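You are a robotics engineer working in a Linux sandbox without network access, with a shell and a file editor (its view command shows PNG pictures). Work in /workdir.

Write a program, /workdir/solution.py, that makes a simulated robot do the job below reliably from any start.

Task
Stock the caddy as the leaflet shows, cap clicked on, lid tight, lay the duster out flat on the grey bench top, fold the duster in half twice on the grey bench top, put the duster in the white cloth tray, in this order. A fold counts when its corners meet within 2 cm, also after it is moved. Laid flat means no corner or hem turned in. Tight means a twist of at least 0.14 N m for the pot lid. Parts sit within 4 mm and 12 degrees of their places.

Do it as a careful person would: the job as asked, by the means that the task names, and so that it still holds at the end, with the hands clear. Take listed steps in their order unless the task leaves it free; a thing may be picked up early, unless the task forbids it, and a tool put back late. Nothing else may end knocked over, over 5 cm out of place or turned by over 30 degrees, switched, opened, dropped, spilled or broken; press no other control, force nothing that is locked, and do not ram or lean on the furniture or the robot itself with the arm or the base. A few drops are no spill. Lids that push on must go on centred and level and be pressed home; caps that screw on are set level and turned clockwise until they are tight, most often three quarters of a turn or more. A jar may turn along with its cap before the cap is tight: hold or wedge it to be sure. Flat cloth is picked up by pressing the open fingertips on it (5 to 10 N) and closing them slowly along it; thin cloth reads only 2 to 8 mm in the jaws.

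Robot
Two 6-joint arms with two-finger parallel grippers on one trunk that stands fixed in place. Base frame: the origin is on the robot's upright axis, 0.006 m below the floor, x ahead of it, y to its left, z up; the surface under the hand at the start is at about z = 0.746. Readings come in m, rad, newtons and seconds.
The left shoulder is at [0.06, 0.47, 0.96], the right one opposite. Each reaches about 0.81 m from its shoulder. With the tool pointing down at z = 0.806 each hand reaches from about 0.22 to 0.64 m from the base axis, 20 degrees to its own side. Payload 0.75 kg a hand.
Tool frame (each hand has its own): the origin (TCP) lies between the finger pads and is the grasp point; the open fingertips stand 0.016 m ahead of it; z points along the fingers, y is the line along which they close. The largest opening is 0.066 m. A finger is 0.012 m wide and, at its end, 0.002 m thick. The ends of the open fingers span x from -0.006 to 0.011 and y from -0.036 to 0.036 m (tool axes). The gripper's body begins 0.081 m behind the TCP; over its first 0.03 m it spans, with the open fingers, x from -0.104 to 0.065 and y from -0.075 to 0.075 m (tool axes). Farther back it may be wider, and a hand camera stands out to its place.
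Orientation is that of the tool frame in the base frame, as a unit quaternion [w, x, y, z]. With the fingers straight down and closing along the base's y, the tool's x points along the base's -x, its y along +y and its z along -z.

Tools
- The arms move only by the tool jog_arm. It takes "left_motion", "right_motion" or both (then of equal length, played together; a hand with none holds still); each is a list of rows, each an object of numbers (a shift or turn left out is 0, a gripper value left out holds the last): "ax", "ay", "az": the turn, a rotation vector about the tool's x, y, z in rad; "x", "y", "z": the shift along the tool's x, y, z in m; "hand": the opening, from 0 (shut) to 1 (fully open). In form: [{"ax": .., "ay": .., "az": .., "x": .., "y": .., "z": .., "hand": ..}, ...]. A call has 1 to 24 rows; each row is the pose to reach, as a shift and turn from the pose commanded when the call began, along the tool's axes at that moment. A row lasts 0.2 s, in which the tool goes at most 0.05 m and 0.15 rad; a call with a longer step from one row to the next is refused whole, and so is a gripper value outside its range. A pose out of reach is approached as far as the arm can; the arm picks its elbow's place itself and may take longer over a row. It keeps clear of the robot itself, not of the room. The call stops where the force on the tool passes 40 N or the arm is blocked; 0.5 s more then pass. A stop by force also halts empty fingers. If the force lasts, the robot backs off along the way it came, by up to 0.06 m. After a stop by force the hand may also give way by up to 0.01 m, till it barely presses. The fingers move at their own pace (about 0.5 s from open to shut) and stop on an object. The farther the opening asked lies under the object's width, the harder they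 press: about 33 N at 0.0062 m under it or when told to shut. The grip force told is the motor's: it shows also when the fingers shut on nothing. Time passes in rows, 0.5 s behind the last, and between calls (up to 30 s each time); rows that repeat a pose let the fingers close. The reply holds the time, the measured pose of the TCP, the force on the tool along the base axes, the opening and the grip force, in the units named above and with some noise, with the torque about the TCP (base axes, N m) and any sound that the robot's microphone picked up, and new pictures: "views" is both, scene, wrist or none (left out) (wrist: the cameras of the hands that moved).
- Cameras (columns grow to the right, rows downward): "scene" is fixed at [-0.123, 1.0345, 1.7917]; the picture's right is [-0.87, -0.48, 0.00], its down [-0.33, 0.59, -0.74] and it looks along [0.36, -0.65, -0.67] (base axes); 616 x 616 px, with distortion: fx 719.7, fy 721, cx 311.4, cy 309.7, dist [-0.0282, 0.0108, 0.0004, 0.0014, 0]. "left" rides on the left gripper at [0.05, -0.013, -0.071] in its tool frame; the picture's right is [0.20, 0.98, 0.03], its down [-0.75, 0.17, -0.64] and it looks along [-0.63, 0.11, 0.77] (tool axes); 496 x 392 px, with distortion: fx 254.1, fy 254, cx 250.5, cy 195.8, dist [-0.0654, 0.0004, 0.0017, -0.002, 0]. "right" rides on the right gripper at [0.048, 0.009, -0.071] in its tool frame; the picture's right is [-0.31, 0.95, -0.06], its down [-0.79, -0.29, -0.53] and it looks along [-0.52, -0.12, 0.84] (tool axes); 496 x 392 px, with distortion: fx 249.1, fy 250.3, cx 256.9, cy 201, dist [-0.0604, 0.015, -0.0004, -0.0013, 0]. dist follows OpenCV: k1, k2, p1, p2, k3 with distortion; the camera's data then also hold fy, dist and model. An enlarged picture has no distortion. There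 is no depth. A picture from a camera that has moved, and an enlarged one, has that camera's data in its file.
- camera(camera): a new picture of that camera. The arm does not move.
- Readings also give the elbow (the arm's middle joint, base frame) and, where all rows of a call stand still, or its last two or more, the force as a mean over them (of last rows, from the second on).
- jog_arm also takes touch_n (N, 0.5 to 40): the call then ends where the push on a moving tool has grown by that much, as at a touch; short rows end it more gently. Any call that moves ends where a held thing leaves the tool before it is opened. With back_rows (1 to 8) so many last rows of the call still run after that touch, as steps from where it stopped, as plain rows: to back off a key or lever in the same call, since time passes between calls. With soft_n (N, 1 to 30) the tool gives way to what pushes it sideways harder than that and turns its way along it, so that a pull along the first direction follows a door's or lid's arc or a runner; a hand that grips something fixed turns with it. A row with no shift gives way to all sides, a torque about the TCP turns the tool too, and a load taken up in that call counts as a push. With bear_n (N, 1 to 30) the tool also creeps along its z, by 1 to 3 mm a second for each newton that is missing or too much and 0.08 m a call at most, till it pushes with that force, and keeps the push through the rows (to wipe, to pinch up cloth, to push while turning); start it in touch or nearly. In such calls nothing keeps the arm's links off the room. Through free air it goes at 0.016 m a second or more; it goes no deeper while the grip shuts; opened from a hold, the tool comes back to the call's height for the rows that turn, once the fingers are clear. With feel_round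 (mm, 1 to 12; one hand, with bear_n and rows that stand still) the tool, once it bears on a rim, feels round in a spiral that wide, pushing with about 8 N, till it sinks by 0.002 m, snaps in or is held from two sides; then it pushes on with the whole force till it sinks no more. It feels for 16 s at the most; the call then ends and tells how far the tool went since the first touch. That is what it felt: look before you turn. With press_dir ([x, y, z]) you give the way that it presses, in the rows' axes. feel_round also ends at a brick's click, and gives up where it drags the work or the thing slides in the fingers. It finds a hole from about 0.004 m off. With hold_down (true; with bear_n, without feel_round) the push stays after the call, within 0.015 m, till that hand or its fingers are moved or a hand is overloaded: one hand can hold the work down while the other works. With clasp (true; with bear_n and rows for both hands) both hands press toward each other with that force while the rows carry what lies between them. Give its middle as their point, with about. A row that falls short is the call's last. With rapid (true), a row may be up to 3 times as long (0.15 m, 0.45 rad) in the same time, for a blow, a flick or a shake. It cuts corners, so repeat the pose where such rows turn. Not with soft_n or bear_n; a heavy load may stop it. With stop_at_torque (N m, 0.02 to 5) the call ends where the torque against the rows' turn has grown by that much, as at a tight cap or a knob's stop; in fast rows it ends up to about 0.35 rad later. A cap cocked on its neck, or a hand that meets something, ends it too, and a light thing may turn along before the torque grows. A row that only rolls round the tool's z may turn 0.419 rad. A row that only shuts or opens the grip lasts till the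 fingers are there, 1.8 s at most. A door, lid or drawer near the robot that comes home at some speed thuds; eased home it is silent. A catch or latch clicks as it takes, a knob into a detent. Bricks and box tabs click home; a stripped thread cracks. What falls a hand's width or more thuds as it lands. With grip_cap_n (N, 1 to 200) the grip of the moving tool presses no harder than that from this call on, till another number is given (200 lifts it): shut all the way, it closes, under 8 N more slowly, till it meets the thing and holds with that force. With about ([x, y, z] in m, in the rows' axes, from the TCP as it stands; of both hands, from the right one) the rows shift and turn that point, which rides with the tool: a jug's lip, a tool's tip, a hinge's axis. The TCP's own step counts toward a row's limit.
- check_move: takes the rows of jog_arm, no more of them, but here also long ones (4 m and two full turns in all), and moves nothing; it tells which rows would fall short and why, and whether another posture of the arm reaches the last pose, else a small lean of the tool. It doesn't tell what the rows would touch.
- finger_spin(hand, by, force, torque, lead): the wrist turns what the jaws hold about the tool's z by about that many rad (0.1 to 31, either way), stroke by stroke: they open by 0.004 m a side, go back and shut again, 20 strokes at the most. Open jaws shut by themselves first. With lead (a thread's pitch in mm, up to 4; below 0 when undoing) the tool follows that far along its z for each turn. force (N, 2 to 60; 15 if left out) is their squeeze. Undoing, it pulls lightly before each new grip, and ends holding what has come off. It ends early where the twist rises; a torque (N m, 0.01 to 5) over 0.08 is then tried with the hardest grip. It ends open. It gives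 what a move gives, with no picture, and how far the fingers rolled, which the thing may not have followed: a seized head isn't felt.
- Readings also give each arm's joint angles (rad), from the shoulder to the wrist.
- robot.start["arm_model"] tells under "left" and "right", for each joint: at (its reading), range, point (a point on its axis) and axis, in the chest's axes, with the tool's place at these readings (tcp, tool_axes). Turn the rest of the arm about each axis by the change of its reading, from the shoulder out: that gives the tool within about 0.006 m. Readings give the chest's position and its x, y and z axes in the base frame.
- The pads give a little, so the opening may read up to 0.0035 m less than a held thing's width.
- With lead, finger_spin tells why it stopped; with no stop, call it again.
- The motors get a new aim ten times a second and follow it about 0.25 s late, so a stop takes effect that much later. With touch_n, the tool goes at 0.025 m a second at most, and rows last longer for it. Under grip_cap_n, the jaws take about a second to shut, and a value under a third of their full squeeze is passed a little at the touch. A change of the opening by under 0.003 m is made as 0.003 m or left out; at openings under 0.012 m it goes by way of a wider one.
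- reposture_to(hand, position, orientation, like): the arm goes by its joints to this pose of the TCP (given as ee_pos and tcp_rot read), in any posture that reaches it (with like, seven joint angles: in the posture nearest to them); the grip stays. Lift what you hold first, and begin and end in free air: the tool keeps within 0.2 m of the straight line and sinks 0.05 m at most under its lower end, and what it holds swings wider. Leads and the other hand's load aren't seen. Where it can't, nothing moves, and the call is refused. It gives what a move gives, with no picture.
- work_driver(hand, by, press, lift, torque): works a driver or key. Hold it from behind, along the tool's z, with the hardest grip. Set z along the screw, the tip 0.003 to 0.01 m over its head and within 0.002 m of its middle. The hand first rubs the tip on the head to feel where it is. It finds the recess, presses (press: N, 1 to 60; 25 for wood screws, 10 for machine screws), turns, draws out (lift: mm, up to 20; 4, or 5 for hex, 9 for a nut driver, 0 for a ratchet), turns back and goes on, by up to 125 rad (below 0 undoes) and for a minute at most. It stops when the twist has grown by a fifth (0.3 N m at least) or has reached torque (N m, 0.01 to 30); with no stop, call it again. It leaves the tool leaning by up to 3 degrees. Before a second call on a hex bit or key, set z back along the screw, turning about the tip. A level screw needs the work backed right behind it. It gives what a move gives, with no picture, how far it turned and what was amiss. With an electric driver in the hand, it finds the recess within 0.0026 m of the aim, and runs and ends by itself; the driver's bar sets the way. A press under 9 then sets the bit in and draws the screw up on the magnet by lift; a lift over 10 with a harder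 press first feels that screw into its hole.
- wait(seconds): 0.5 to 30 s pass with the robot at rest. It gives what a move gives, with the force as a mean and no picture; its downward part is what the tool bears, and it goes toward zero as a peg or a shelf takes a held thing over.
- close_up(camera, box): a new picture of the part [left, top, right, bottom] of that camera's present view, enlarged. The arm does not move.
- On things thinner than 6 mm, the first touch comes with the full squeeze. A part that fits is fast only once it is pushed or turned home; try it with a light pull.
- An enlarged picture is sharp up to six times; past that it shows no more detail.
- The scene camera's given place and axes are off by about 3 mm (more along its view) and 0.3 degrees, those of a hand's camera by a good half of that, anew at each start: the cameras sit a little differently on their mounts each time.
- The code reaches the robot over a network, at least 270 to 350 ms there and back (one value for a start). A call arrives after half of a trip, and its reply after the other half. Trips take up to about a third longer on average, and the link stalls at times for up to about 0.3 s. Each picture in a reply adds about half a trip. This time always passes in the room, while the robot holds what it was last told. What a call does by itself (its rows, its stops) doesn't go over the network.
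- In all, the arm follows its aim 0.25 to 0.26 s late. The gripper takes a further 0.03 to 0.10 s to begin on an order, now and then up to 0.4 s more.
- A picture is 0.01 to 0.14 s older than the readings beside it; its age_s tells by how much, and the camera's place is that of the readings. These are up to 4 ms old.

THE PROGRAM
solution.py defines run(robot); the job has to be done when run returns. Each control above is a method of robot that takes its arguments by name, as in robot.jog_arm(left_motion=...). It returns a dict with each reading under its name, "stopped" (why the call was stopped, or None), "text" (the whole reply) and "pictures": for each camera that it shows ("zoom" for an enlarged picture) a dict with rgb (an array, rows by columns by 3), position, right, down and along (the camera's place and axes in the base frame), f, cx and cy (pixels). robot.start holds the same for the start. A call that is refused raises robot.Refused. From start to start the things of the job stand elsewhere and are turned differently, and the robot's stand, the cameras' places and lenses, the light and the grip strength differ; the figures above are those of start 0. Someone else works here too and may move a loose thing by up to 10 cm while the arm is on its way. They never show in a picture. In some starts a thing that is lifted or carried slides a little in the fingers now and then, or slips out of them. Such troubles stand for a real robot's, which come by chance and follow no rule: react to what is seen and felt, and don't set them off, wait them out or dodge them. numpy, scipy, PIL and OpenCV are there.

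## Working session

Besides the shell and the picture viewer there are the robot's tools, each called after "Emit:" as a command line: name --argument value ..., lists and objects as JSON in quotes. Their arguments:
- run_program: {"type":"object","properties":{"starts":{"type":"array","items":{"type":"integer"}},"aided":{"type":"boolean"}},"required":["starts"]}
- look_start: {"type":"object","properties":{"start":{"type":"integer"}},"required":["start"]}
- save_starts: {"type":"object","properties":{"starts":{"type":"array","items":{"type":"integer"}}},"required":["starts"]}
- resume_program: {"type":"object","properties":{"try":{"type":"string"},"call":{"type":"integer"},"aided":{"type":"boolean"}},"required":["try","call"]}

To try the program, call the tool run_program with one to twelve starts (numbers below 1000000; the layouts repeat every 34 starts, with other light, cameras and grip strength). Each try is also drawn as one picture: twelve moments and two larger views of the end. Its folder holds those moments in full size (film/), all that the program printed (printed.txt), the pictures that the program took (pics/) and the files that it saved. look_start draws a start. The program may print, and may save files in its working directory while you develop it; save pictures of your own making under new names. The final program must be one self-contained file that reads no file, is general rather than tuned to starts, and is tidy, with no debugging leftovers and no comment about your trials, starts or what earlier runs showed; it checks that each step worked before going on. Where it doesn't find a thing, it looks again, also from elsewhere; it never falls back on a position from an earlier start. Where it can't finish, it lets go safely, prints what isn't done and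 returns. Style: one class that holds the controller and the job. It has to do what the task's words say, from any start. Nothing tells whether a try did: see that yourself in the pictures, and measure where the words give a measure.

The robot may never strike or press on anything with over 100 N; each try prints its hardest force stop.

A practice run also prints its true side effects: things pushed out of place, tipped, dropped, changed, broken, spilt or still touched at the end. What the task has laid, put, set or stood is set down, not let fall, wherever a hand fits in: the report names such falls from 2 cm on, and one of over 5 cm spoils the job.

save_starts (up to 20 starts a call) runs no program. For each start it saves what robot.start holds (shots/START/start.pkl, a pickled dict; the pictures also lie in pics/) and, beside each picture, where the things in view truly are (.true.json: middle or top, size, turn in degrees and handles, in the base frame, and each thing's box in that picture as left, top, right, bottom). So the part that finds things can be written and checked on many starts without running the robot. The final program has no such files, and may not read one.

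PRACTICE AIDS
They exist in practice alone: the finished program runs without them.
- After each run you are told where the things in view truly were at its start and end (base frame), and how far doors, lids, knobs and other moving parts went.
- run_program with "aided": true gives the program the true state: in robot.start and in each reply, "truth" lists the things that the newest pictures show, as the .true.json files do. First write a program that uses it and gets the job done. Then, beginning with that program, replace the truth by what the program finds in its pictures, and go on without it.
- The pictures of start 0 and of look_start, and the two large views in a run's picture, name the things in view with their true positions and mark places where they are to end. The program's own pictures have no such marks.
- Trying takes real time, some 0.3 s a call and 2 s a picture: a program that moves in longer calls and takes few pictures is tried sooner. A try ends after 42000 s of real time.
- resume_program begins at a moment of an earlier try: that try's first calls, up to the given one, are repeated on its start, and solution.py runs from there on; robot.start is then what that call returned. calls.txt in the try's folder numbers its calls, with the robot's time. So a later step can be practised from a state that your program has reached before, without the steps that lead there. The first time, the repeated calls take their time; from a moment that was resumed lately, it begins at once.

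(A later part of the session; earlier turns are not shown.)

View /workdir/tmp/o.png

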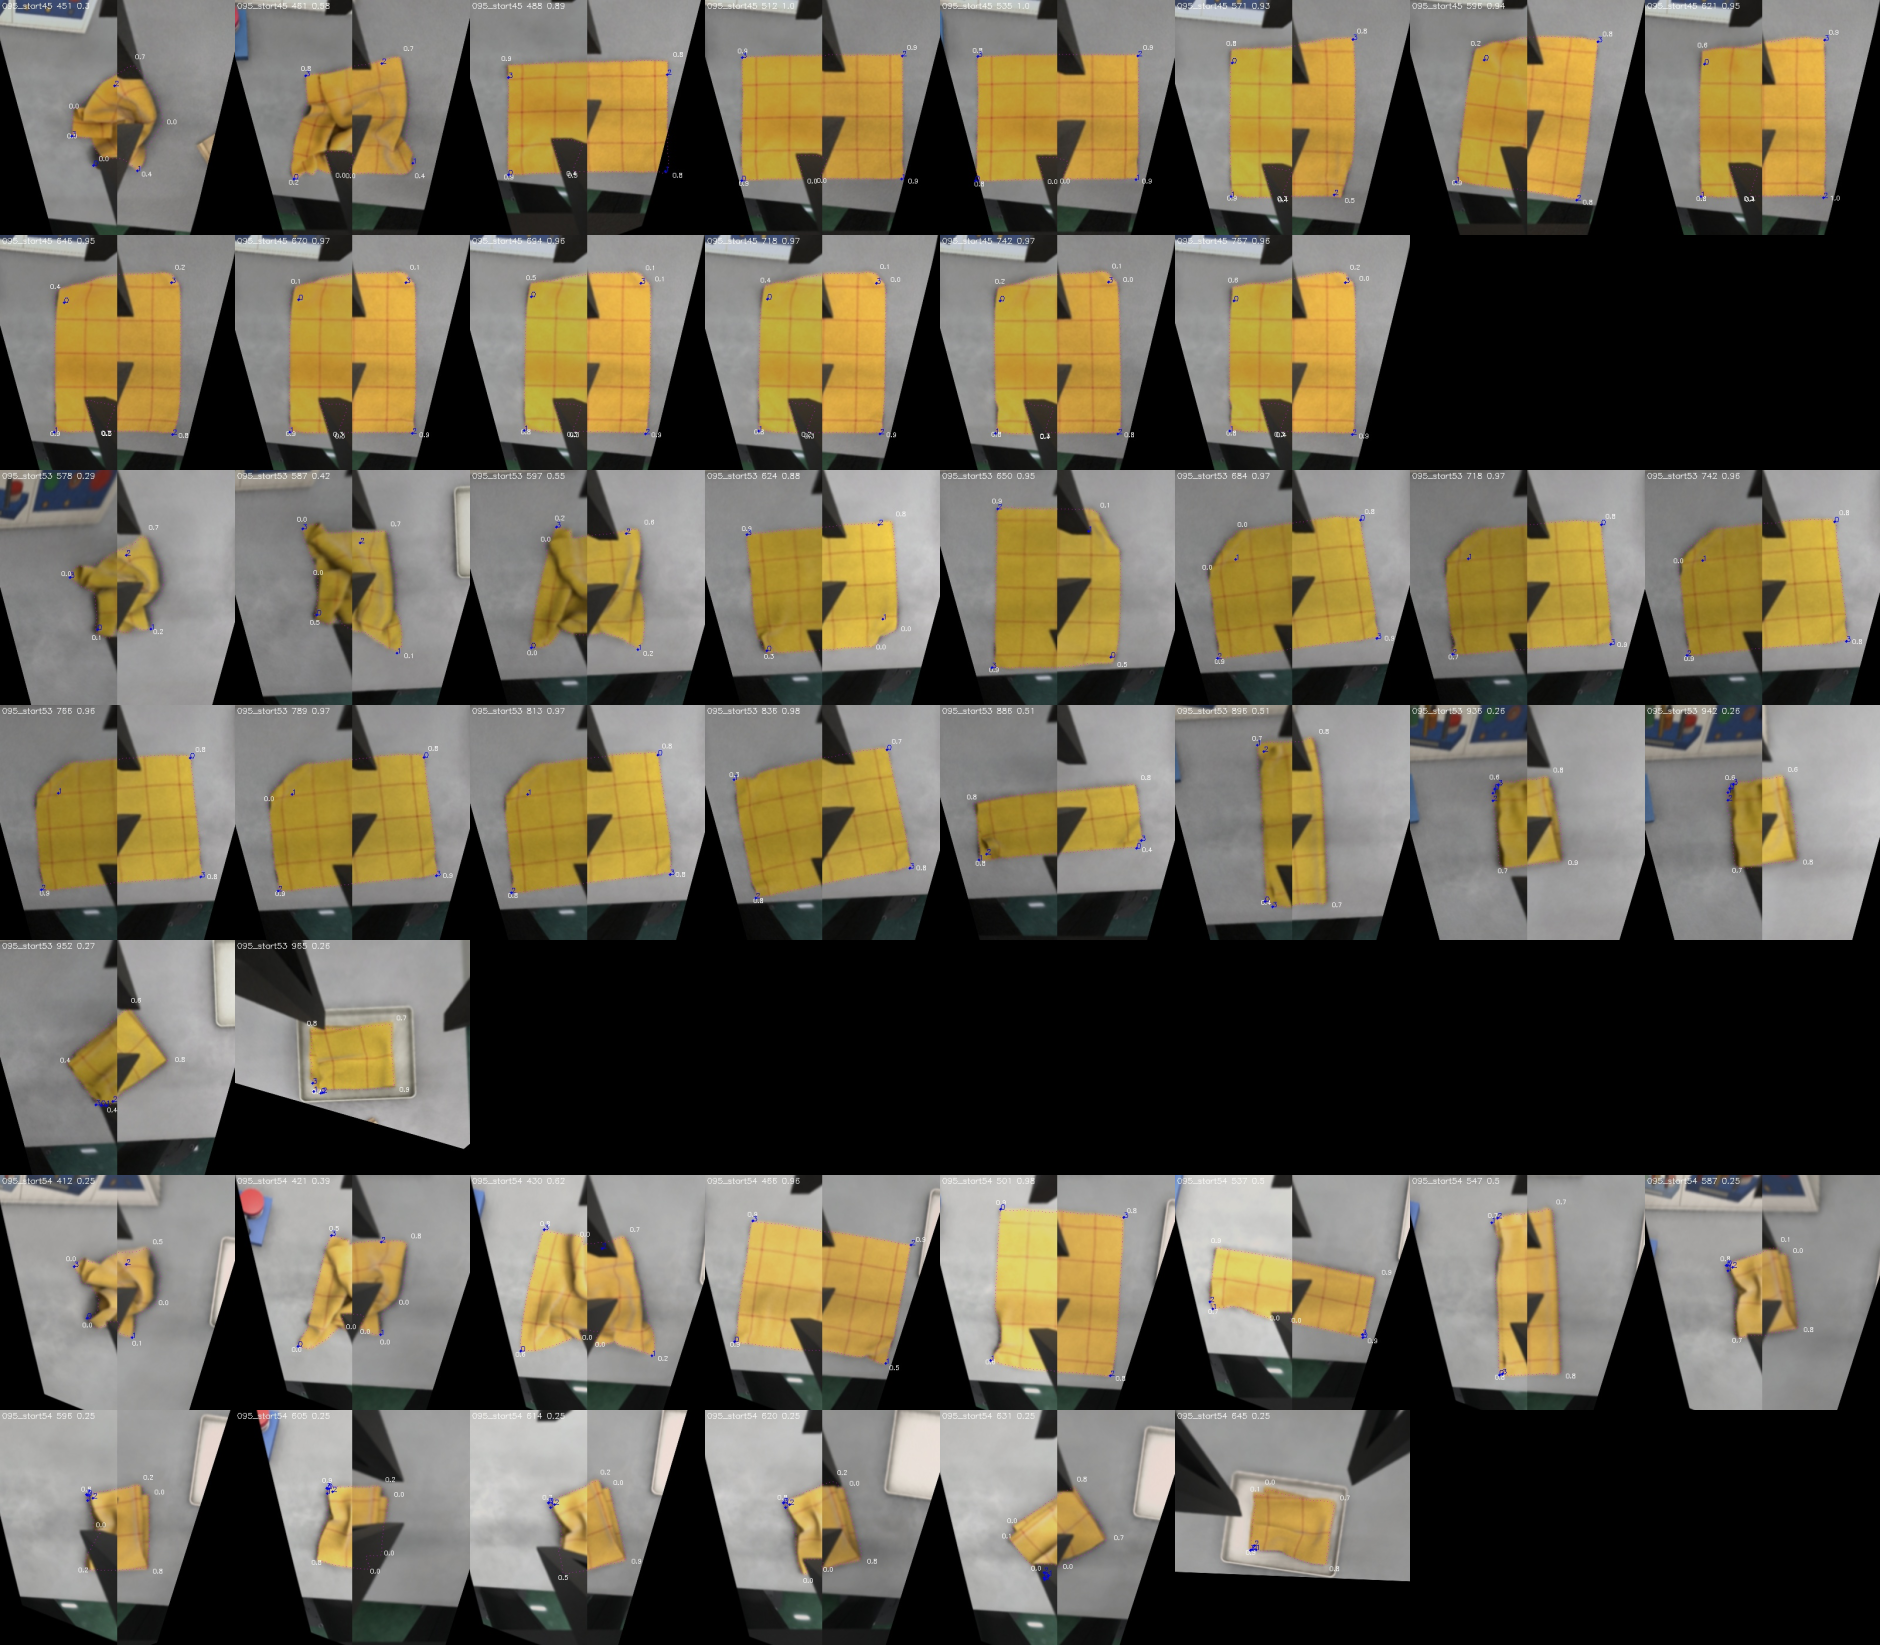

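```bash
cd /workdir && python dev/show.py viewing_pose rim_of rim_box rim_corners; for r in 45 53; do grep -E "SNAP (hanging|flung)|cloth area" runs/095_start$r/notes.txt | sed 's/cloth area.*| //; s/SNAP//' | cut -c1-150 | tail -n +4 | head -24; done
```

```text
    def viewing_pose(self, hand, target, rotation, distance):
        return pose(rotation, target - rotation @ (self.gaze(hand) * distance + self.mount[hand][:3, 3]))
def rim_of(share, grid):
    """The rim of the largest patch in a map of a level grid, if it is large enough for the duster."""
    mask = (cv2.GaussianBlur(share, (0, 0), 1) > 0.5).astype(np.uint8)
    mask = cv2.morphologyEx(cv2.morphologyEx(mask, cv2.MORPH_CLOSE, np.ones((5, 5))), cv2.MORPH_OPEN, np.ones((3, 3)))
    contour = max(cv2.findContours(mask, cv2.RETR_EXTERNAL, cv2.CHAIN_APPROX_NONE)[0], key=cv2.contourArea, default=None)
    if contour is None or cv2.contourArea(contour) < 3000:
        return None
    return even_ring(ndimage.gaussian_filter1d(grid[contour[:, 0, 1], contour[:, 0, 0]], 1, axis=0, mode="wrap"))
def rim_box(rim):
    """The four-sided figure whose sides run along most of a rim, anticlockwise, a long side first."""
    box = np.c_[cv2.boxPoints(cv2.minAreaRect(rim[:, :2].astype(np.float32))), np.full(4, rim[0, 2])]
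    box = box[::1 if ring_area(box) > 0 else -1]
    nearest = segment_gap(rim[:, None], box, np.roll(box, -1, 0)).argmin(1)
    lines = []
    for side in range(4):
        points = np.vstack([rim[nearest == side], box[side], box[(side + 1) % 4]])
        dx, dy, x, y = cv2.fitLine(1000 * points[:, :2].astype(np.float32), cv2.DIST_HUBER, 0, 0.01, 0.001).ravel()
        lines.append([dy, -dx, (dx * y - dy * x) / 1000])
    meets = np.cross(np.roll(lines, 1, 0), lines)
    box[:, :2] = meets[:, :2] / meets[:, 2:]
    return np.roll(box, int(length(box[1] - box[0]) < length(box[2] - box[1])), 0)
def rim_corners(rim):
    """The corners of a cloth's rim: tip, the ways of the rim before and after it, how square it is."""
    def spot(offset):
        return np.roll(rim, -offset, 0)

    def opening(before, after):
        return np.arctan2(np.cross(after, before)[:, 2], (after * before).sum(1)) % (2 * np.pi)

    sharp = opening(spot(-9) - rim, spot(9) - rim) + opening(spot(-20) - rim, spot(20) - rim)
    before, after = unit(spot(-32) - spot(-4)), unit(spot(32) - spot(4))
    crooked = np.max([length(np.cross(spot(way * offset) - spot(way * 4), side))
                      for way, side in ((-1, before), (1, after)) for offset in range(0, 32, 4)], 0)
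    square = np.exp(-((opening(before, after) - np.pi / 2) / 0.35) ** 2 - (crooked / 0.007) ** 2)
    tips = np.flatnonzero((sharp == ndimage.minimum_filter1d(sharp, 25, mode="wrap")) & (sharp < 5.2))
    return [(rim[i], before[i], after[i], square[i]) for i in tips]
[480 892.0]     flung [[503, 113, 218], [490, -137, 188], [477, -182, 0], [503, 165, 0]] [0.0025, 0.0027] [219, 215]
[488 907.5] (0.89, 10) [[239, 169, 0], [247, -179, 6], [461, -183, 0], [455, 169, 1]] 
[502 930.9]     hanging [[458, 170, 340], [445, -122, 350], [435, -150, 110], [462, 197, 111]] [0.0025, 0.003] [357, 355]
[505 935.9]     flung [[453, 168, 124], [442, -123, 134], [579, -157, 0], [578, 196, 0]] [0.0025, 0.003] [141, 139]
[512 949.1] (1.0, 7) [[265, 199, 1], [269, -155, 5], [542, -156, 0], [538, 198, 0]] 
[525 971.1]     hanging [[459, 180, 331], [454, -120, 345], [444, -139, 106], [460, 210, 113]] [0.0015, 0.0025] [353, 354]
[528 976.1]     flung [[452, 177, 115], [448, -120, 127], [584, -141, 0], [571, 212, 0]] [0.0015, 0.0025] [137, 137]
[535 989.1] (1.0, 8) [[268, 216, 0], [270, -140, 4], [544, -143, 0], [543, 211, 0]] 
[560 1033.9]     hanging [[457, 185, 29], [455, 141, 352], [452, -58, 362], [459, -75, 21]] [0.0021, 0.0014] [362, 360]
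[563 1038.7]     flung [[608, 157, 0], [513, 114, 213], [514, -84, 227], [633, -115, 0]] [0.0021, 0.0014] [223, 225]
[571 1056.1] (0.93, 19) [[551, 143, 0], [254, 145, 1], [258, -84, 0], [603, -126, 0]] 
[585 1079.7]     hanging [[324, 165, 348], [324, 197, 68], [337, -58, 41], [329, -82, 354]] [0.0023, 0.0026] [360, 367]
[588 1084.2]     flung [[292, 139, 214], [221, 174, -56], [198, -90, -73], [300, -105, 219]] [0.0023, 0.0026] [226, 231]
[596 1100.1] (0.94, 18) [[518, 112, 4], [248, 175, 1], [207, -93, 0], [558, -140, 0]] 
[610 1124.0]     hanging [[440, 154, 38], [449, 133, 348], [454, -85, 346], [445, -103, 25]] [0.0023, 0.0024] [356, 354]
[613 1128.7]     flung [[589, 137, 10], [506, 105, 209], [513, -110, 210], [635, -132, 0]] [0.0023, 0.0023] [217, 217]
[621 1144.3] (0.95, 19) [[544, 128, 4], [250, 136, 1], [247, -136, 0], [596, -140, 0]] 
[635 1167.7]     hanging [[447, 153, 36], [451, 135, 347], [454, -84, 351], [443, -109, 36]] [0.0021, 0.0022] [354, 356]
[638 1172.5]     flung [[561, 80, 12], [509, 106, 209], [516, -109, 214], [634, -132, 0]] [0.0021, 0.0022] [216, 220]
[646 1188.0] (0.95, 21) [[533, 120, 0], [247, 143, 1], [242, -120, 4], [578, -117, 0]] 
[659 1210.1]     hanging [[444, 156, 36], [454, 129, 349], [458, -83, 348], [448, -85, 47]] [0.0023, 0.0022] [357, 353]
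[662 1214.8]     flung [[580, 103, 10], [510, 100, 209], [515, -108, 215], [631, -131, 0]] [0.0023, 0.0021] [218, 220]
[670 1230.9] (0.97, 25) [[543, 120, 0], [250, 140, 1], [246, -132, 3], [581, -118, 0]] 
[683 1253.0]     hanging [[433, 170, 44], [455, 127, 349], [455, -80, 348], [450, -74, 49]] [0.0025, 0.0021] [356, 353]
[614 1063.7]     hanging [[474, 41, 349], [482, -180, 316], [507, -220, 115], [482, 66, 108]] [0.0022, 0.0017] [355, 357]
[617 1068.8]     flung [[473, 40, 133], [487, -174, 101], [620, -195, 1], [597, 92, 1]] [0.002, 0.0017] [139, 141]
[624 1082.3] (0.88, 19) [[297, 49, 1], [368, -207, 5], [577, -199, 1], [555, 94, 1]] 
[639 1109.9]     hanging [[473, -200, 330], [465, -201, 79], [471, 22, 32], [473, 31, 350]] [0.0028, 0.0014] [358, 357]
[642 1114.7]     flung [[524, -155, 193], [613, -110, 1], [656, 90, 6], [526, 77, 210]] [0.0028, 0.0014] [219, 219]
[650 1132.3] (0.95, 18) [[282, -173, 4], [562, -124, 1], [611, 79, 6], [259, 91, 2]] 
[674 1175.6]     hanging [[496, -218, 116], [460, 96, 142], [458, 58, 357], [495, -221, 348]] [0.002, 0.0025] [364, 358]
[677 1180.7]     flung [[614, -220, 1], [516, 40, 1], [461, 53, 129], [489, -221, 130]] [0.002, 0.0025] [146, 140]
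[684 1196.2] (0.97, 17) [[580, -232, 1], [493, 45, 1], [272, 84, 1], [318, -269, 3]] 
[708 1237.6]     hanging [[502, -240, 115], [446, 78, 131], [474, 82, 360], [500, -220, 348]] [0.002, 0.0025] [357, 355]
[711 1242.6]     flung [[625, -231, 1], [529, 53, 1], [470, 82, 143], [493, -219, 130]] [0.002, 0.0025] [140, 138]
[718 1255.7] (0.97, 17) [[581, -247, 1], [506, 48, 1], [294, 83, 3], [317, -269, 2]] 
[732 1280.0]     hanging [[500, -244, 111], [451, 75, 118], [475, 66, 343], [500, -222, 346]] [0.0025, 0.0022] [354, 354]
[735 1285.0]     flung [[625, -238, 1], [538, 52, 1], [469, 67, 126], [493, -220, 131]] [0.0025, 0.0022] [136, 139]
[742 1298.1] (0.96, 17) [[583, -240, 1], [498, 53, 1], [286, 87, 1], [318, -266, 1]] 
[756 1322.5]     hanging [[512, -249, 123], [450, 69, 119], [475, 66, 343], [499, -217, 350]] [0.0025, 0.0022] [354, 360]
[759 1327.5]     flung [[626, -239, 1], [535, 50, 1], [471, 65, 128], [494, -215, 129]] [0.0025, 0.0022] [138, 140]
[766 1340.6] (0.96, 17) [[578, -244, 1], [500, 50, 1], [285, 86, 2], [314, -267, 2]] 
[779 1363.5]     hanging [[502, -234, 116], [446, 83, 128], [474, 71, 350], [496, -217, 345]] [0.002, 0.0022] [355, 354]
[782 1368.5]     flung [[615, -231, 1], [526, 55, 1], [471, 70, 133], [492, -216, 130]] [0.002, 0.0022] [138, 139]
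[789 1381.7] (0.97, 17) [[581, -239, 1], [498, 54, 1], [284, 84, 1], [318, -267, 1]] 
[803 1405.5]     hanging [[497, -231, 112], [445, 86, 128], [471, 79, 334], [498, -220, 346]] [0.0022, 0.0025] [356, 355]
[806 1410.5]     flung [[622, -227, 1], [534, 58, 1], [465, 78, 116], [491, -217, 131]] [0.0022, 0.0025] [139, 141]
[813 1423.9] (0.97, 17) [[583, -227, 1], [495, 62, 1], [278, 97, 1], [318, -254, 1]] 
```

```bash
cd /workdir && cat > tmp/gap.py <<'EOF'
"""gap.py RUNGLOB: own-corner gaps from the flat state on"""
import sys,glob,re,numpy as np,itertools
for g in sys.argv[1:]:
  for r in sorted(glob.glob('runs/'+g)):
    out=[];on=False;last=None
    for l in open(r+'/notes.txt'):
        n=l[1:].split()[0] if l.strip() else ''
        if 'cloth track' in l:
            on=True;c=np.array(eval(re.search(r'\[\[.*\]\]',l)[0]),float);v=[float(x) for x in re.findall(r'-?\d+\.\d*',l.split('track')[1])[:7]]
            e=[]
            for p in (v[2:4],v[4:6]):
                i=np.linalg.norm(c-[*p,0],axis=1).argmin();e.append('%d,%d,%d'%tuple(c[i]-[*p,0]) if np.linalg.norm(c[i]-[*p,0])<70 else '-')
            out.append(f't{n}({v[0]}:{e[0]} {v[1]}:{e[1]})')
        elif ' LAY ' in l: on=False
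        elif on and ' cloth area' in l and '[[' in l:
            c=np.array(eval(re.search(r'\[\[.*\]\]',l)[0]),float);o=float(re.search(r'\| \(([\d.]+)',l)[1])
            if last is not None and np.abs(c-last).max()<2: continue
            last=c;s=re.search(r'sides \[(.*?)\] dent (\d+)',l);s=s[1].replace('.','')+' d'+s[2]
            if o>.35: out.append(f'\n    {n} [{s}] '+' '.join('%d,%d,%d'%tuple(c[a]-c[b]) for a,b in((0,3),(1,2))))
            else: out.append(f'\n    {n} [{s}] max {max(np.linalg.norm(a-b) for a,b in itertools.combinations(c,2)):.0f} '+' '.join('%d,%d,%d'%tuple(p-c.mean(0)*[1,1,0]) for p in c))
    if out: print(r[5:],' '.join(out))
EOF
python tmp/gap.py '095*'
```

```text
095_start38 t522(1.73:9,-1,9 2.09:0,3,4) t526(2.06:3,2,8 2.16:2,2,4) t530(1.82:1,0,7 2.06:1,2,4) 
    537 [357 141 361 136 d6] -3,-1,-2 -18,20,-2 
    548 [355 141 364 132 d5] -1,3,-1 20,17,-1 t575(2.11:-3,-2,2 2.1:-) 
    588 [182 144 186 145 d10] max 35 14,-9,10 -6,2,1 -15,5,1 8,1,6 
    603 [180 144 185 147 d8] max 32 11,10,10 -4,-5,1 -8,-12,1 2,8,7 
    613 [185 147 181 138 d11] max 32 -1,15,10 2,-7,1 5,-15,1 -5,7,6 
    627 [169 137 175 142 d15] max 14 0,-6,15 0,2,5 -1,-3,12 3,6,16
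095_start42 t700(2.12:3,-4,13 2.05:-1,6,2) t704(1.93:3,0,13 2.07:0,5,2) t708(1.9:2,-5,13 1.99:3,4,2) 
    715 [354 135 359 133 d5] 11,3,4 13,4,4
095_start49 t549(1.96:-3,-7,1 1.18:-26,25,7) t556(1.97:-3,-7,1 1.16:-27,27,8) t563(1.96:-4,-7,1 1.15:-27,27,9) t567(2.03:-6,-4,1 2.0:-19,-3,9) t571(2.03:-6,-2,1 1.96:-22,-6,8) 
    578 [362 139 360 136 d6] 7,2,-5 -3,-1,0 
    589 [369 139 342 137 d9] 0,5,-4 1,-5,0 t616(1.01:-3,-8,1 1.21:-) 
    629 [190 143 190 146 d13] max 35 12,-10,19 -10,3,1 -12,8,2 10,-2,11 
    644 [186 145 191 145 d9] max 32 10,9,18 -4,-8,1 -9,-9,2 2,9,10 
    654 [187 148 187 150 d10] max 32 -2,13,18 5,-8,1 3,-13,2 -5,7,9 
    667 [184 139 177 137 d15] max 21 -5,-6,29 0,2,15 -4,-1,22 11,5,29
095_start51 t511(2.08:0,-2,1 2.07:-3,5,4) t515(2.11:0,-2,1 2.08:0,4,4) t519(2.1:1,-2,1 2.04:0,2,3) 
    526 [361 135 356 134 d8] 39,-18,1 10,12,-5 
    536 [358 136 359 136 d6] -15,-41,1 14,-9,-4 t563(2.05:-2,-4,1 2.19:-) 
    577 [176 146 180 143 d13] max 42 -5,-27,6 -11,7,15 8,7,25 7,12,1 
    592 [168 147 182 139 d14] max 42 23,-16,7 -12,-8,11 -3,13,20 -7,11,1 
    601 [169 147 179 143 d11] max 44 27,9,2 -1,-15,12 -12,6,19 -12,0,1 
    614 [176 138 170 154 d20] max 39 22,0,8 -6,-10,13 -17,-1,5 1,12,5
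095_start52 t643(2.07:-1,-6,8 2.09:0,5,7) t647(2.05:-4,-4,8 2.08:0,1,7) t651(1.79:-4,-6,8 2.07:0,2,7) 
    658 [358 134 359 140 d9] 10,3,-1 15,-2,2 
    668 [359 135 358 141 d9] 3,9,-1 10,10,1 
    678 [358 135 356 142 d8] -3,10,-1 2,14,1 
    715 [322 140 328 129 d11] -4,3,-1 6,12,2 
    724 [288 140 359 155 d53] -4,2,-1 6,13,1 
    733 [302 138 360 149 d47] -3,4,-2 8,12,1
095_start53 t857(1.17:6,47,22 1.98:-4,14,6) t864(1.17:6,47,21 1.98:-1,12,6) t871(1.17:6,47,21 1.98:-2,12,6) t875(1.34:15,17,21 2.07:-2,6,6) t879(1.18:14,20,20 2.04:-2,7,6) 
    886 [364 139 362 135 d11] -17,10,3 -13,17,-2 
    896 [363 139 361 137 d11] 11,17,3 14,14,-3 t923(1.65:-7,-1,1 1.56:-) 
    936 [189 145 188 137 d7] max 40 6,0,12 -2,3,1 -19,3,2 16,-7,15 
    952 [187 150 190 134 d12] max 40 -2,6,12 -2,-5,1 6,-19,2 -1,18,16 
    965 [182 140 178 134 d10] max 35 -6,-8,10 -2,8,5 -5,-11,9 15,11,27
095_start54 t522(1.91:0,-1,2 1.99:0,1,1) t526(1.91:0,0,2 2.18:1,2,1) t530(1.74:-2,0,3 1.71:1,1,1) 
    537 [352 137 363 129 d15] -6,-1,-2 -15,-6,0 
    547 [352 138 364 134 d7] -2,6,-2 -10,14,0 t574(1.69:-9,1,7 2.12:-) 
    587 [169 141 188 133 d19] max 16 3,2,16 -7,1,5 0,-8,6 3,5,9 
    596 [171 129 188 133 d20] max 16 4,2,16 -7,2,4 -2,-9,6 5,5,8 
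    605 [186 133 171 137 d19] max 16 4,1,14 -6,2,3 -2,-8,5 5,3,7 
    614 [170 145 187 130 d17] max 16 3,3,15 -6,0,3 0,-8,5 3,5,7 
    631 [173 146 188 132 d27] max 16 -3,3,13 2,-7,2 8,3,5 -7,1,6 
    645 [171 139 176 131 d15] max 14 -1,2,17 -2,-6,6 7,-2,9 -3,6,10
```

```bash
cd /workdir && cat tmp/show.py; grep -E "SNAP|track" runs/095_start51/notes.txt | tail -n 17 | cut -c1-170; cat > tmp/cz.py <<'EOF'
"""cz.py COLS HALF RUN:n ... : crops round the true corners in picture n"""
from dev.util import *
import re
cols,half=int(sys.argv[1]),float(sys.argv[2]);ims=[]
for a in sys.argv[3:]:
    r,ns=a.split(':');V=views(r);j=state(r,'site')
    for n in ns.split(','):
        n,ks=(n.split('/')+['0123'])[:2];e=V[int(n)];v=load(e)
        d=[t for t in e[1]['reply']['truth'] if t['name']=='duster'][0];C=carry(inverse(j.to_true()),np.array(d['own_corners']))
        for k in ks:
            p=project(v,C[int(k)]);s=150/(half*v['f']/length(C[int(k)]-v['eye'])) if 'f' in v else 150/length(project(v,C[int(k)]+half*e[1]['frame'][:3,0])-p)
            M=np.array([[s,0,150-s*p[0]],[0,s,150-s*p[1]]]);im=cv2.warpAffine(bgr(v['image']),M,(300,300),flags=cv2.INTER_CUBIC)
            for i,q in enumerate(project(v,C)@M[:,:2].T+M[:,2]): cv2.circle(im,tuple(np.clip(q,-99,999).astype(int)),1,(255,0,0),-1)
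            cv2.putText(im,f'{r[4:]}:{n}/{k}',(3,12),0,.45,(255,255,255));ims.append(im)
while len(ims)%cols: ims.append(ims[0]*0)
mont(ims,'tmp/o.png',cols)
EOF
python tmp/cz.py 6 .06 095_start51:525/01,526/01,576/2,577/2 095_start38:536/1,537/1,587/0,588/0,627/0,635/0 095_start53:885/01,886/01,935/0,936/0 095_start49:628/0,629/0,667/0 095_start54:586/0,587/0,645/0
```

```text
"""show.py COLS W item... ; item = RUN:N (view of call N), RUN:fN (fit pictures of call N), or a file"""
from dev.util import *
cols,w=int(sys.argv[1]),int(sys.argv[2]);ims=[];C={}
for a in sys.argv[3:]:
    if ':' not in a: L=[cv2.imread(a)]
    else:
        run,ns=a.split(':');L=[]
        for n in ns.split(','):
            if n[0]=='f': L+=[cv2.imread(f) for f in sorted(glob.glob(f'runs/{run}/fit_{int(n[1:]):03d}_*'))]
            else:
                V=C.setdefault(run,None) or views(run);C[run]=V;k=max(k for k in V if k<=int(n));L.append(bgr(load(V[k])['image']))
    for im in L:
        s=w/max(im.shape[:2]);im=cv2.resize(im,None,fx=s,fy=s,interpolation=cv2.INTER_AREA);cv2.putText(im,a[-22:],(3,12),0,.4,(255,255,255));ims.append(im)
H=max(i.shape[0] for i in ims);ims=[np.pad(i,((0,H-i.shape[0]),(0,w-i.shape[1]),(0,0))) for i in ims]
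while len(ims)%cols: ims.append(ims[0]*0)
cv2.imwrite('tmp/o.png',np.vstack([np.hstack(ims[i:i+cols]) for i in range(0,len(ims),cols)]))
[485 923.6]    SNAP down [[332, 145, 1], [343, -163, 1], [588, -191, 1], [592, 163, 1]] [0.0022, 0.0029] [6, 4]
[498 946.8]    SNAP pinched [[338, 143, 1], [350, -151, 1], [587, -172, 1], [571, 180, 1]] [0.0024, 0.0031] [3, 1]
[504 958.1]    SNAP hanging [[498, 145, 337], [495, -148, 346], [489, -188, 123], [513, 161, 109]] [0.0024, 0.0031] [354, 354]
[507 963.3]    SNAP flung [[449, 143, 125], [445, -147, 136], [356, -191, 4], [350, 161, 1]] [0.0024, 0.0031] [143, 145]
[511 966.6] cloth track [2.08, 2.07] [366. 167.] [ 370. -192.] 0.359 [[558, 143, 69], [556, -148, 78], [367, -187, 4], [366, 165, 1]]
[515 971.4] cloth track [2.11, 2.08] [375.03 166.49] [ 366.97 -191.49] 0.3581 [[462, 143, 58], [449, -160, 68], [366, -187, 4], [375, 164, 1]]
[519 975.0] cloth track [2.1, 2.04] [373.98 163.46] [ 365.02 -193.46] 0.357 [[433, 139, 33], [412, -161, 44], [365, -191, 3], [375, 161, 1]]
[521 979.6]    SNAP down [[401, 134, 2], [382, -168, 2], [359, -195, 4], [364, 152, 1]] [0.0024, 0.0031] [7, 4]
[547 1037.7]    SNAP left [[608, 43, 2], [298, 40, 20], [288, 45, 2], [623, 83, 1]] 0.0269 4 [-4.2 10.7 12.4] 0.0046
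[550 1042.9]    SNAP left [[609, 43, 2], [304, 43, 7], [290, 50, 1], [623, 84, 1]] 0.0269 128 [-4.1 11.   9.7]
[552 1046.5]    SNAP left [[609, 43, 2], [298, 37, 12], [285, 45, 6], [623, 84, 1]] 0.0269 116 [ 4.9 -0.3 -1.4]
[554 1049.3]    SNAP left [[609, 43, 2], [297, 35, 18], [284, 42, 14], [623, 84, 1]] 0.0029 130 [ 0.5 -1.6  6.2]
[559 1063.8]    SNAP right [[607, 41, 2], [297, 35, 18], [284, 42, 14], [622, 81, 1]] 0.0072 80 [1.6 2.1 3.5] 0.0
[563 1069.2] cloth track [2.05, 2.19] [623.86  84.98] [654.21 -54.63] 0.1429 [[606, 41, 2], [464, 55, 173], [460, 56, 189], [621, 80, 1]]
[565 1075.5]    SNAP right [[606, 40, 2], [594, 64, 39], [611, 63, 47], [620, 80, 1]] 0.0024 79 [-7.8 -3.   3.1]
[569 1082.3]    SNAP left [[606, 40, 3], [597, 68, 38], [614, 67, 47], [620, 80, 1]] 0.0024 165 [-1.9  2.3  2.6]
[608 1161.7]    SNAP gripped [[381, -42, 2], [355, -69, 13], [343, -48, 22], [341, -53, 1]] [0.066, 0.0031] [286, 6]
```

View /workdir/tmp/o.png

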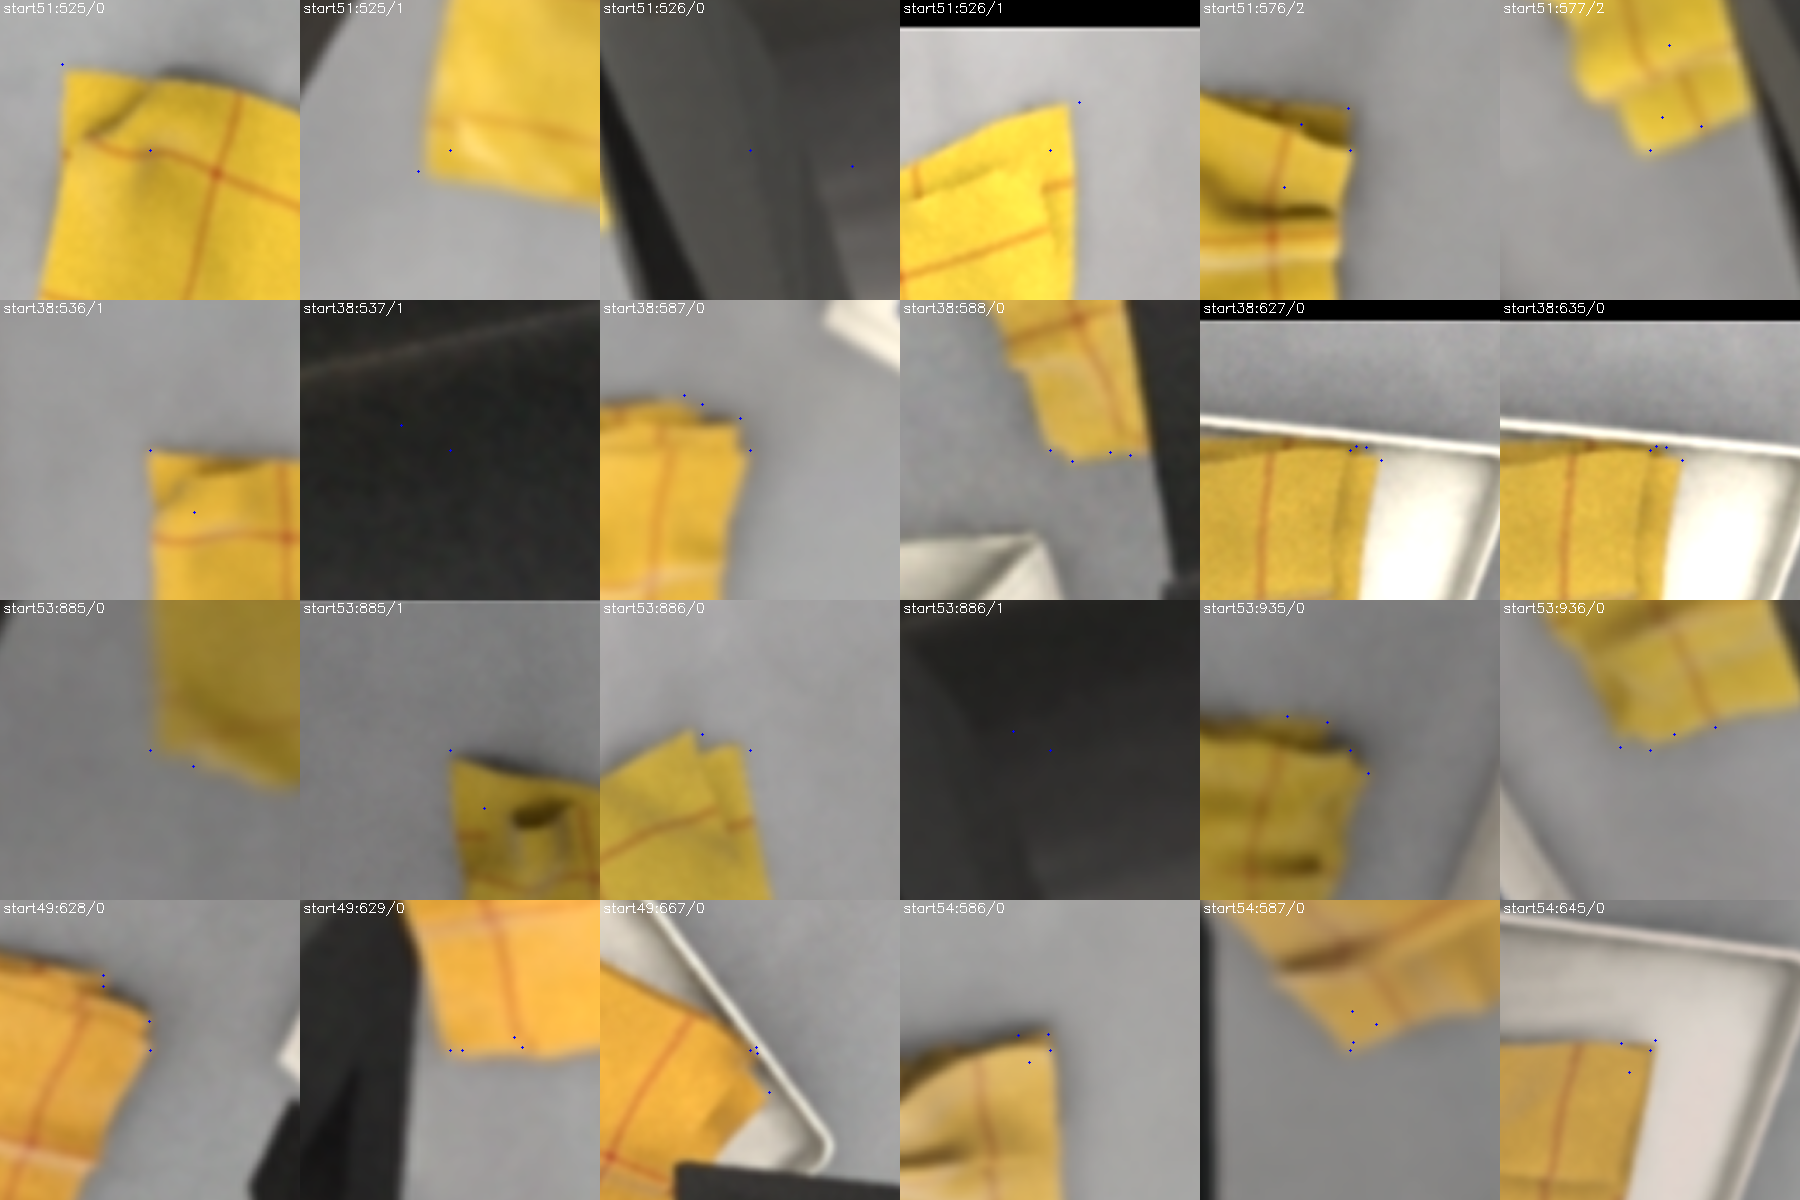

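```bash
cd /workdir && cat > tmp/tr.py <<'EOF'
"""tr.py RUN from to : true corners and fingertips at pictures"""
from dev.util import *
r=sys.argv[1];j=state(r,'site');log=pickle.load(open(glob.glob(f'runs/{r}')[0]+'/log.pkl','rb'));T=inverse(j.to_true());last=None
f=lambda p:'%4d%5d%4d'%tuple(np.round((p-j.level*UP)*1000))
for e in log:
    if int(sys.argv[2])<=e['n']<=int(sys.argv[3]):
        d=[t for t in e['reply'].get('truth',[]) if t['name']=='duster']
        if d:
            s=' |'.join(f(p) for p in carry(T,np.array(d[0]['own_corners'])))
            if s!=last: print(e['n'],s,'  tips',' |'.join(f(carry(e['tool'][h],TIPS)) for h in HANDS))
            last=s
EOF
for a in "38 548 588" "49 589 629" "53 896 936" "54 547 587" "51 536 577"; do set -- $a; echo $1; python tmp/tr.py 095_start$1 $2 $3 | awk 'NR==1||NR>4' | tail -n 9; done
```

```text
38
572  446   75 200 | 611  101   2 | 591   83   3 | 448   82 196   tips  450   68 162 | 450  -21 161
573  446   75 200 | 611  101   2 | 591   83   3 | 449   82 196   tips  450   68 162 | 450  -21 161
574  446   75 200 | 611  101   2 | 591   83   3 | 448   82 196   tips  450   68 162 | 450  -21 161
576  622   73  43 | 609  101   1 | 589   82   2 | 614   85  42   tips  585   68  28 | 592  -16  27
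579  627   80  42 | 609  101   1 | 590   82   2 | 619   92  42   tips  589   74  27 | 592  -16  25
580  627   81  42 | 609  101   1 | 590   82   2 | 619   92  42   tips  589   74  27 | 604  -92  76
582  627   83  30 | 609  101   1 | 590   82   2 | 618   93  31   tips  589   74  17 | 604  -92  76
583  630   85  22 | 609  103   1 | 601  104   3 | 622   94  26   tips  586   68  17 | 604  -92  76
584  628   96  10 | 607  108   1 | 598  111   1 | 622  107   6   tips  580  143  69 | 604  -92  76
49
611  252   89   1 | 600   85   1 | 598   89   1 | 251   89  12   tips  287   71   4 | 280  -10   7
613  411   80 180 | 599   85   1 | 597   89   1 | 428   81 197   tips  436   66 162 | 430  -18 163
617  602   58  59 | 599   85   1 | 597   89   1 | 604   68  52   tips  578   58  28 | 573  -20  31
619  601   56  59 | 599   85   1 | 597   89   1 | 603   66  53   tips  577   58  28 | 571  -20  27
620  603   57  59 | 599   85   1 | 597   89   1 | 606   68  53   tips  580   60  28 | 571  -16  29
621  604   58  58 | 599   85   1 | 597   89   1 | 606   68  53   tips  580   60  28 | 571  -94  81
623  607   61  48 | 599   85   1 | 597   89   1 | 610   71  42   tips  584   63  18 | 571  -94  81
624  618   64  32 | 599   86   1 | 597   90   2 | 614   75  27   tips  577   57  16 | 571  -94  81
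625  620   73  19 | 598   87   1 | 596   92   2 | 618   81  11   tips  583  134  67 | 571  -94  81
53
917  277   24  15 | 622   48   2 | 608   35   4 | 268    9   5   tips  306    4   5 | 311  -79  12
918  276   23  17 | 622   47   2 | 607   33   4 | 269    5   8   tips  306    4   5 | 310  -84   8
920  457   37 188 | 622   47   1 | 607   33   4 | 463   20 195   tips  459   16 160 | 463  -78 163
924  619   33  52 | 622   47   2 | 605   37   7 | 627   26  52   tips  599   18  28 | 606  -72  29
927  621   34  51 | 622   47   1 | 604   39   8 | 629   28  49   tips  601   20  27 | 604  -69  29
928  621   34  51 | 622   47   1 | 604   39   8 | 629   29  49   tips  601   20  27 | 611 -145  78
930  621   35  40 | 622   48   1 | 603   46   3 | 629   29  39   tips  601   20  17 | 611 -145  78
931  629   33  35 | 622   48   1 | 604   48   4 | 638   26  31   tips  598   14  18 | 611 -145  78
932  629   49  12 | 620   53   1 | 603   53   2 | 639   42  15   tips  593   89  68 | 611 -145  78
54
569  283   81  13 | 606  106   7 | 615   94   7 | 275   72  15   tips  309   61   6 | 316  -26   7
571  455   89 188 | 604  107   7 | 613   95   7 | 466   84 194   tips  462   70 162 | 471  -25 161
575  607   95  50 | 602  107   6 | 611   96   7 | 611  100  42   tips  587   81  27 | 601  -15  26
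576  607   94  50 | 602  107   6 | 611   96   7 | 611  100  42   tips  587   81  27 | 601  -15  26
577  607   95  50 | 602  107   6 | 611   96   7 | 611  100  42   tips  587   81  27 | 602  -15  25
578  607   94  50 | 602  107   6 | 611   96   7 | 611  100  43   tips  587   81  27 | 598   -9  25
581  607   95  41 | 602  107   7 | 610   97   8 | 611  100  34   tips  587   81  17 | 612  -86  77
582  614  100  28 | 598  105  10 | 606   96   8 | 608  108  17   tips  584   73  18 | 612  -86  77
583  611  109  16 | 600  108   5 | 607   98   6 | 611  112   9   tips  576  149  69 | 612  -86  77
51
558  607   41   2 | 297   35  18 | 284   42  14 | 622   81   1   tips  314   25   5 | 333  -60   6
560  606   41   2 | 464   55 173 | 460   57 189 | 621   80   1   tips  465   38 159 | 483  -49 161
561  606   41   2 | 464   55 173 | 460   56 189 | 621   80   1   tips  465   38 159 | 483  -49 161
564  606   40   2 | 594   64  39 | 611   63  48 | 620   80   1   tips  591   49  24 | 621  -30  27
565  606   40   2 | 594   64  39 | 611   63  47 | 620   80   1   tips  591   49  24 | 621  -30  27
567  606   40   3 | 597   68  38 | 614   67  47 | 620   80   1   tips  595   53  24 | 621  -33  24
570  606   40   4 | 598   68  29 | 614   72  33 | 620   80   1   tips  595   54  14 | 640 -107  74
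571  606   40   4 | 597   70  26 | 617   73  30 | 620   80   1   tips  594   47  18 | 640 -107  74
572  606   44   6 | 600   79  15 | 620   79  25 | 619   84   1   tips  579  120  68 | 640 -107  74
```

```bash
cd /workdir && wc -l src/*.py && ls && cat tmp/y3.py
```

```text
   294 src/10_head.py
   455 src/20_vision.py
   192 src/30_control.py
   108 src/35_plan.py
   234 src/40_look.py
   187 src/50_find.py
   529 src/60_stock.py
   765 src/70_cloth.py
    77 src/90_job.py
  2841 total
build.py
dev
pics
py
runs
shots
solution.py
src
src_bak_059
src_bak_075
src_bak_082
src_bak_084
src_bak_087
src_bak_092
src_bak_093
start0
tmp
def experiment(j):
    V['limit']=2700
    if not j.seated:
        j.achieve(j.prepare,tries=3);j.home=j.place['caddy'];j.mark('cal')
        for n in SEATS:
            j.achieve(j.stock,n,tries=6)
            if n=='lid': j.achieve(j.tighten_lid,tries=2);j.mark('tight')
        j.park(j.caddy_corners());j.mark('stocked')
    if j.site is None: j.achieve(j.find_tray,tries=2);j.achieve(j.clear_site,tries=2);j.mark('site')
    j.achieve(j.fold_duster,tries=8);j.mark('folded');j.achieve(j.put_away,tries=2);j.mark('away');j.achieve(j.return_caddy,j.home,tries=2);j.mark('end')
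```

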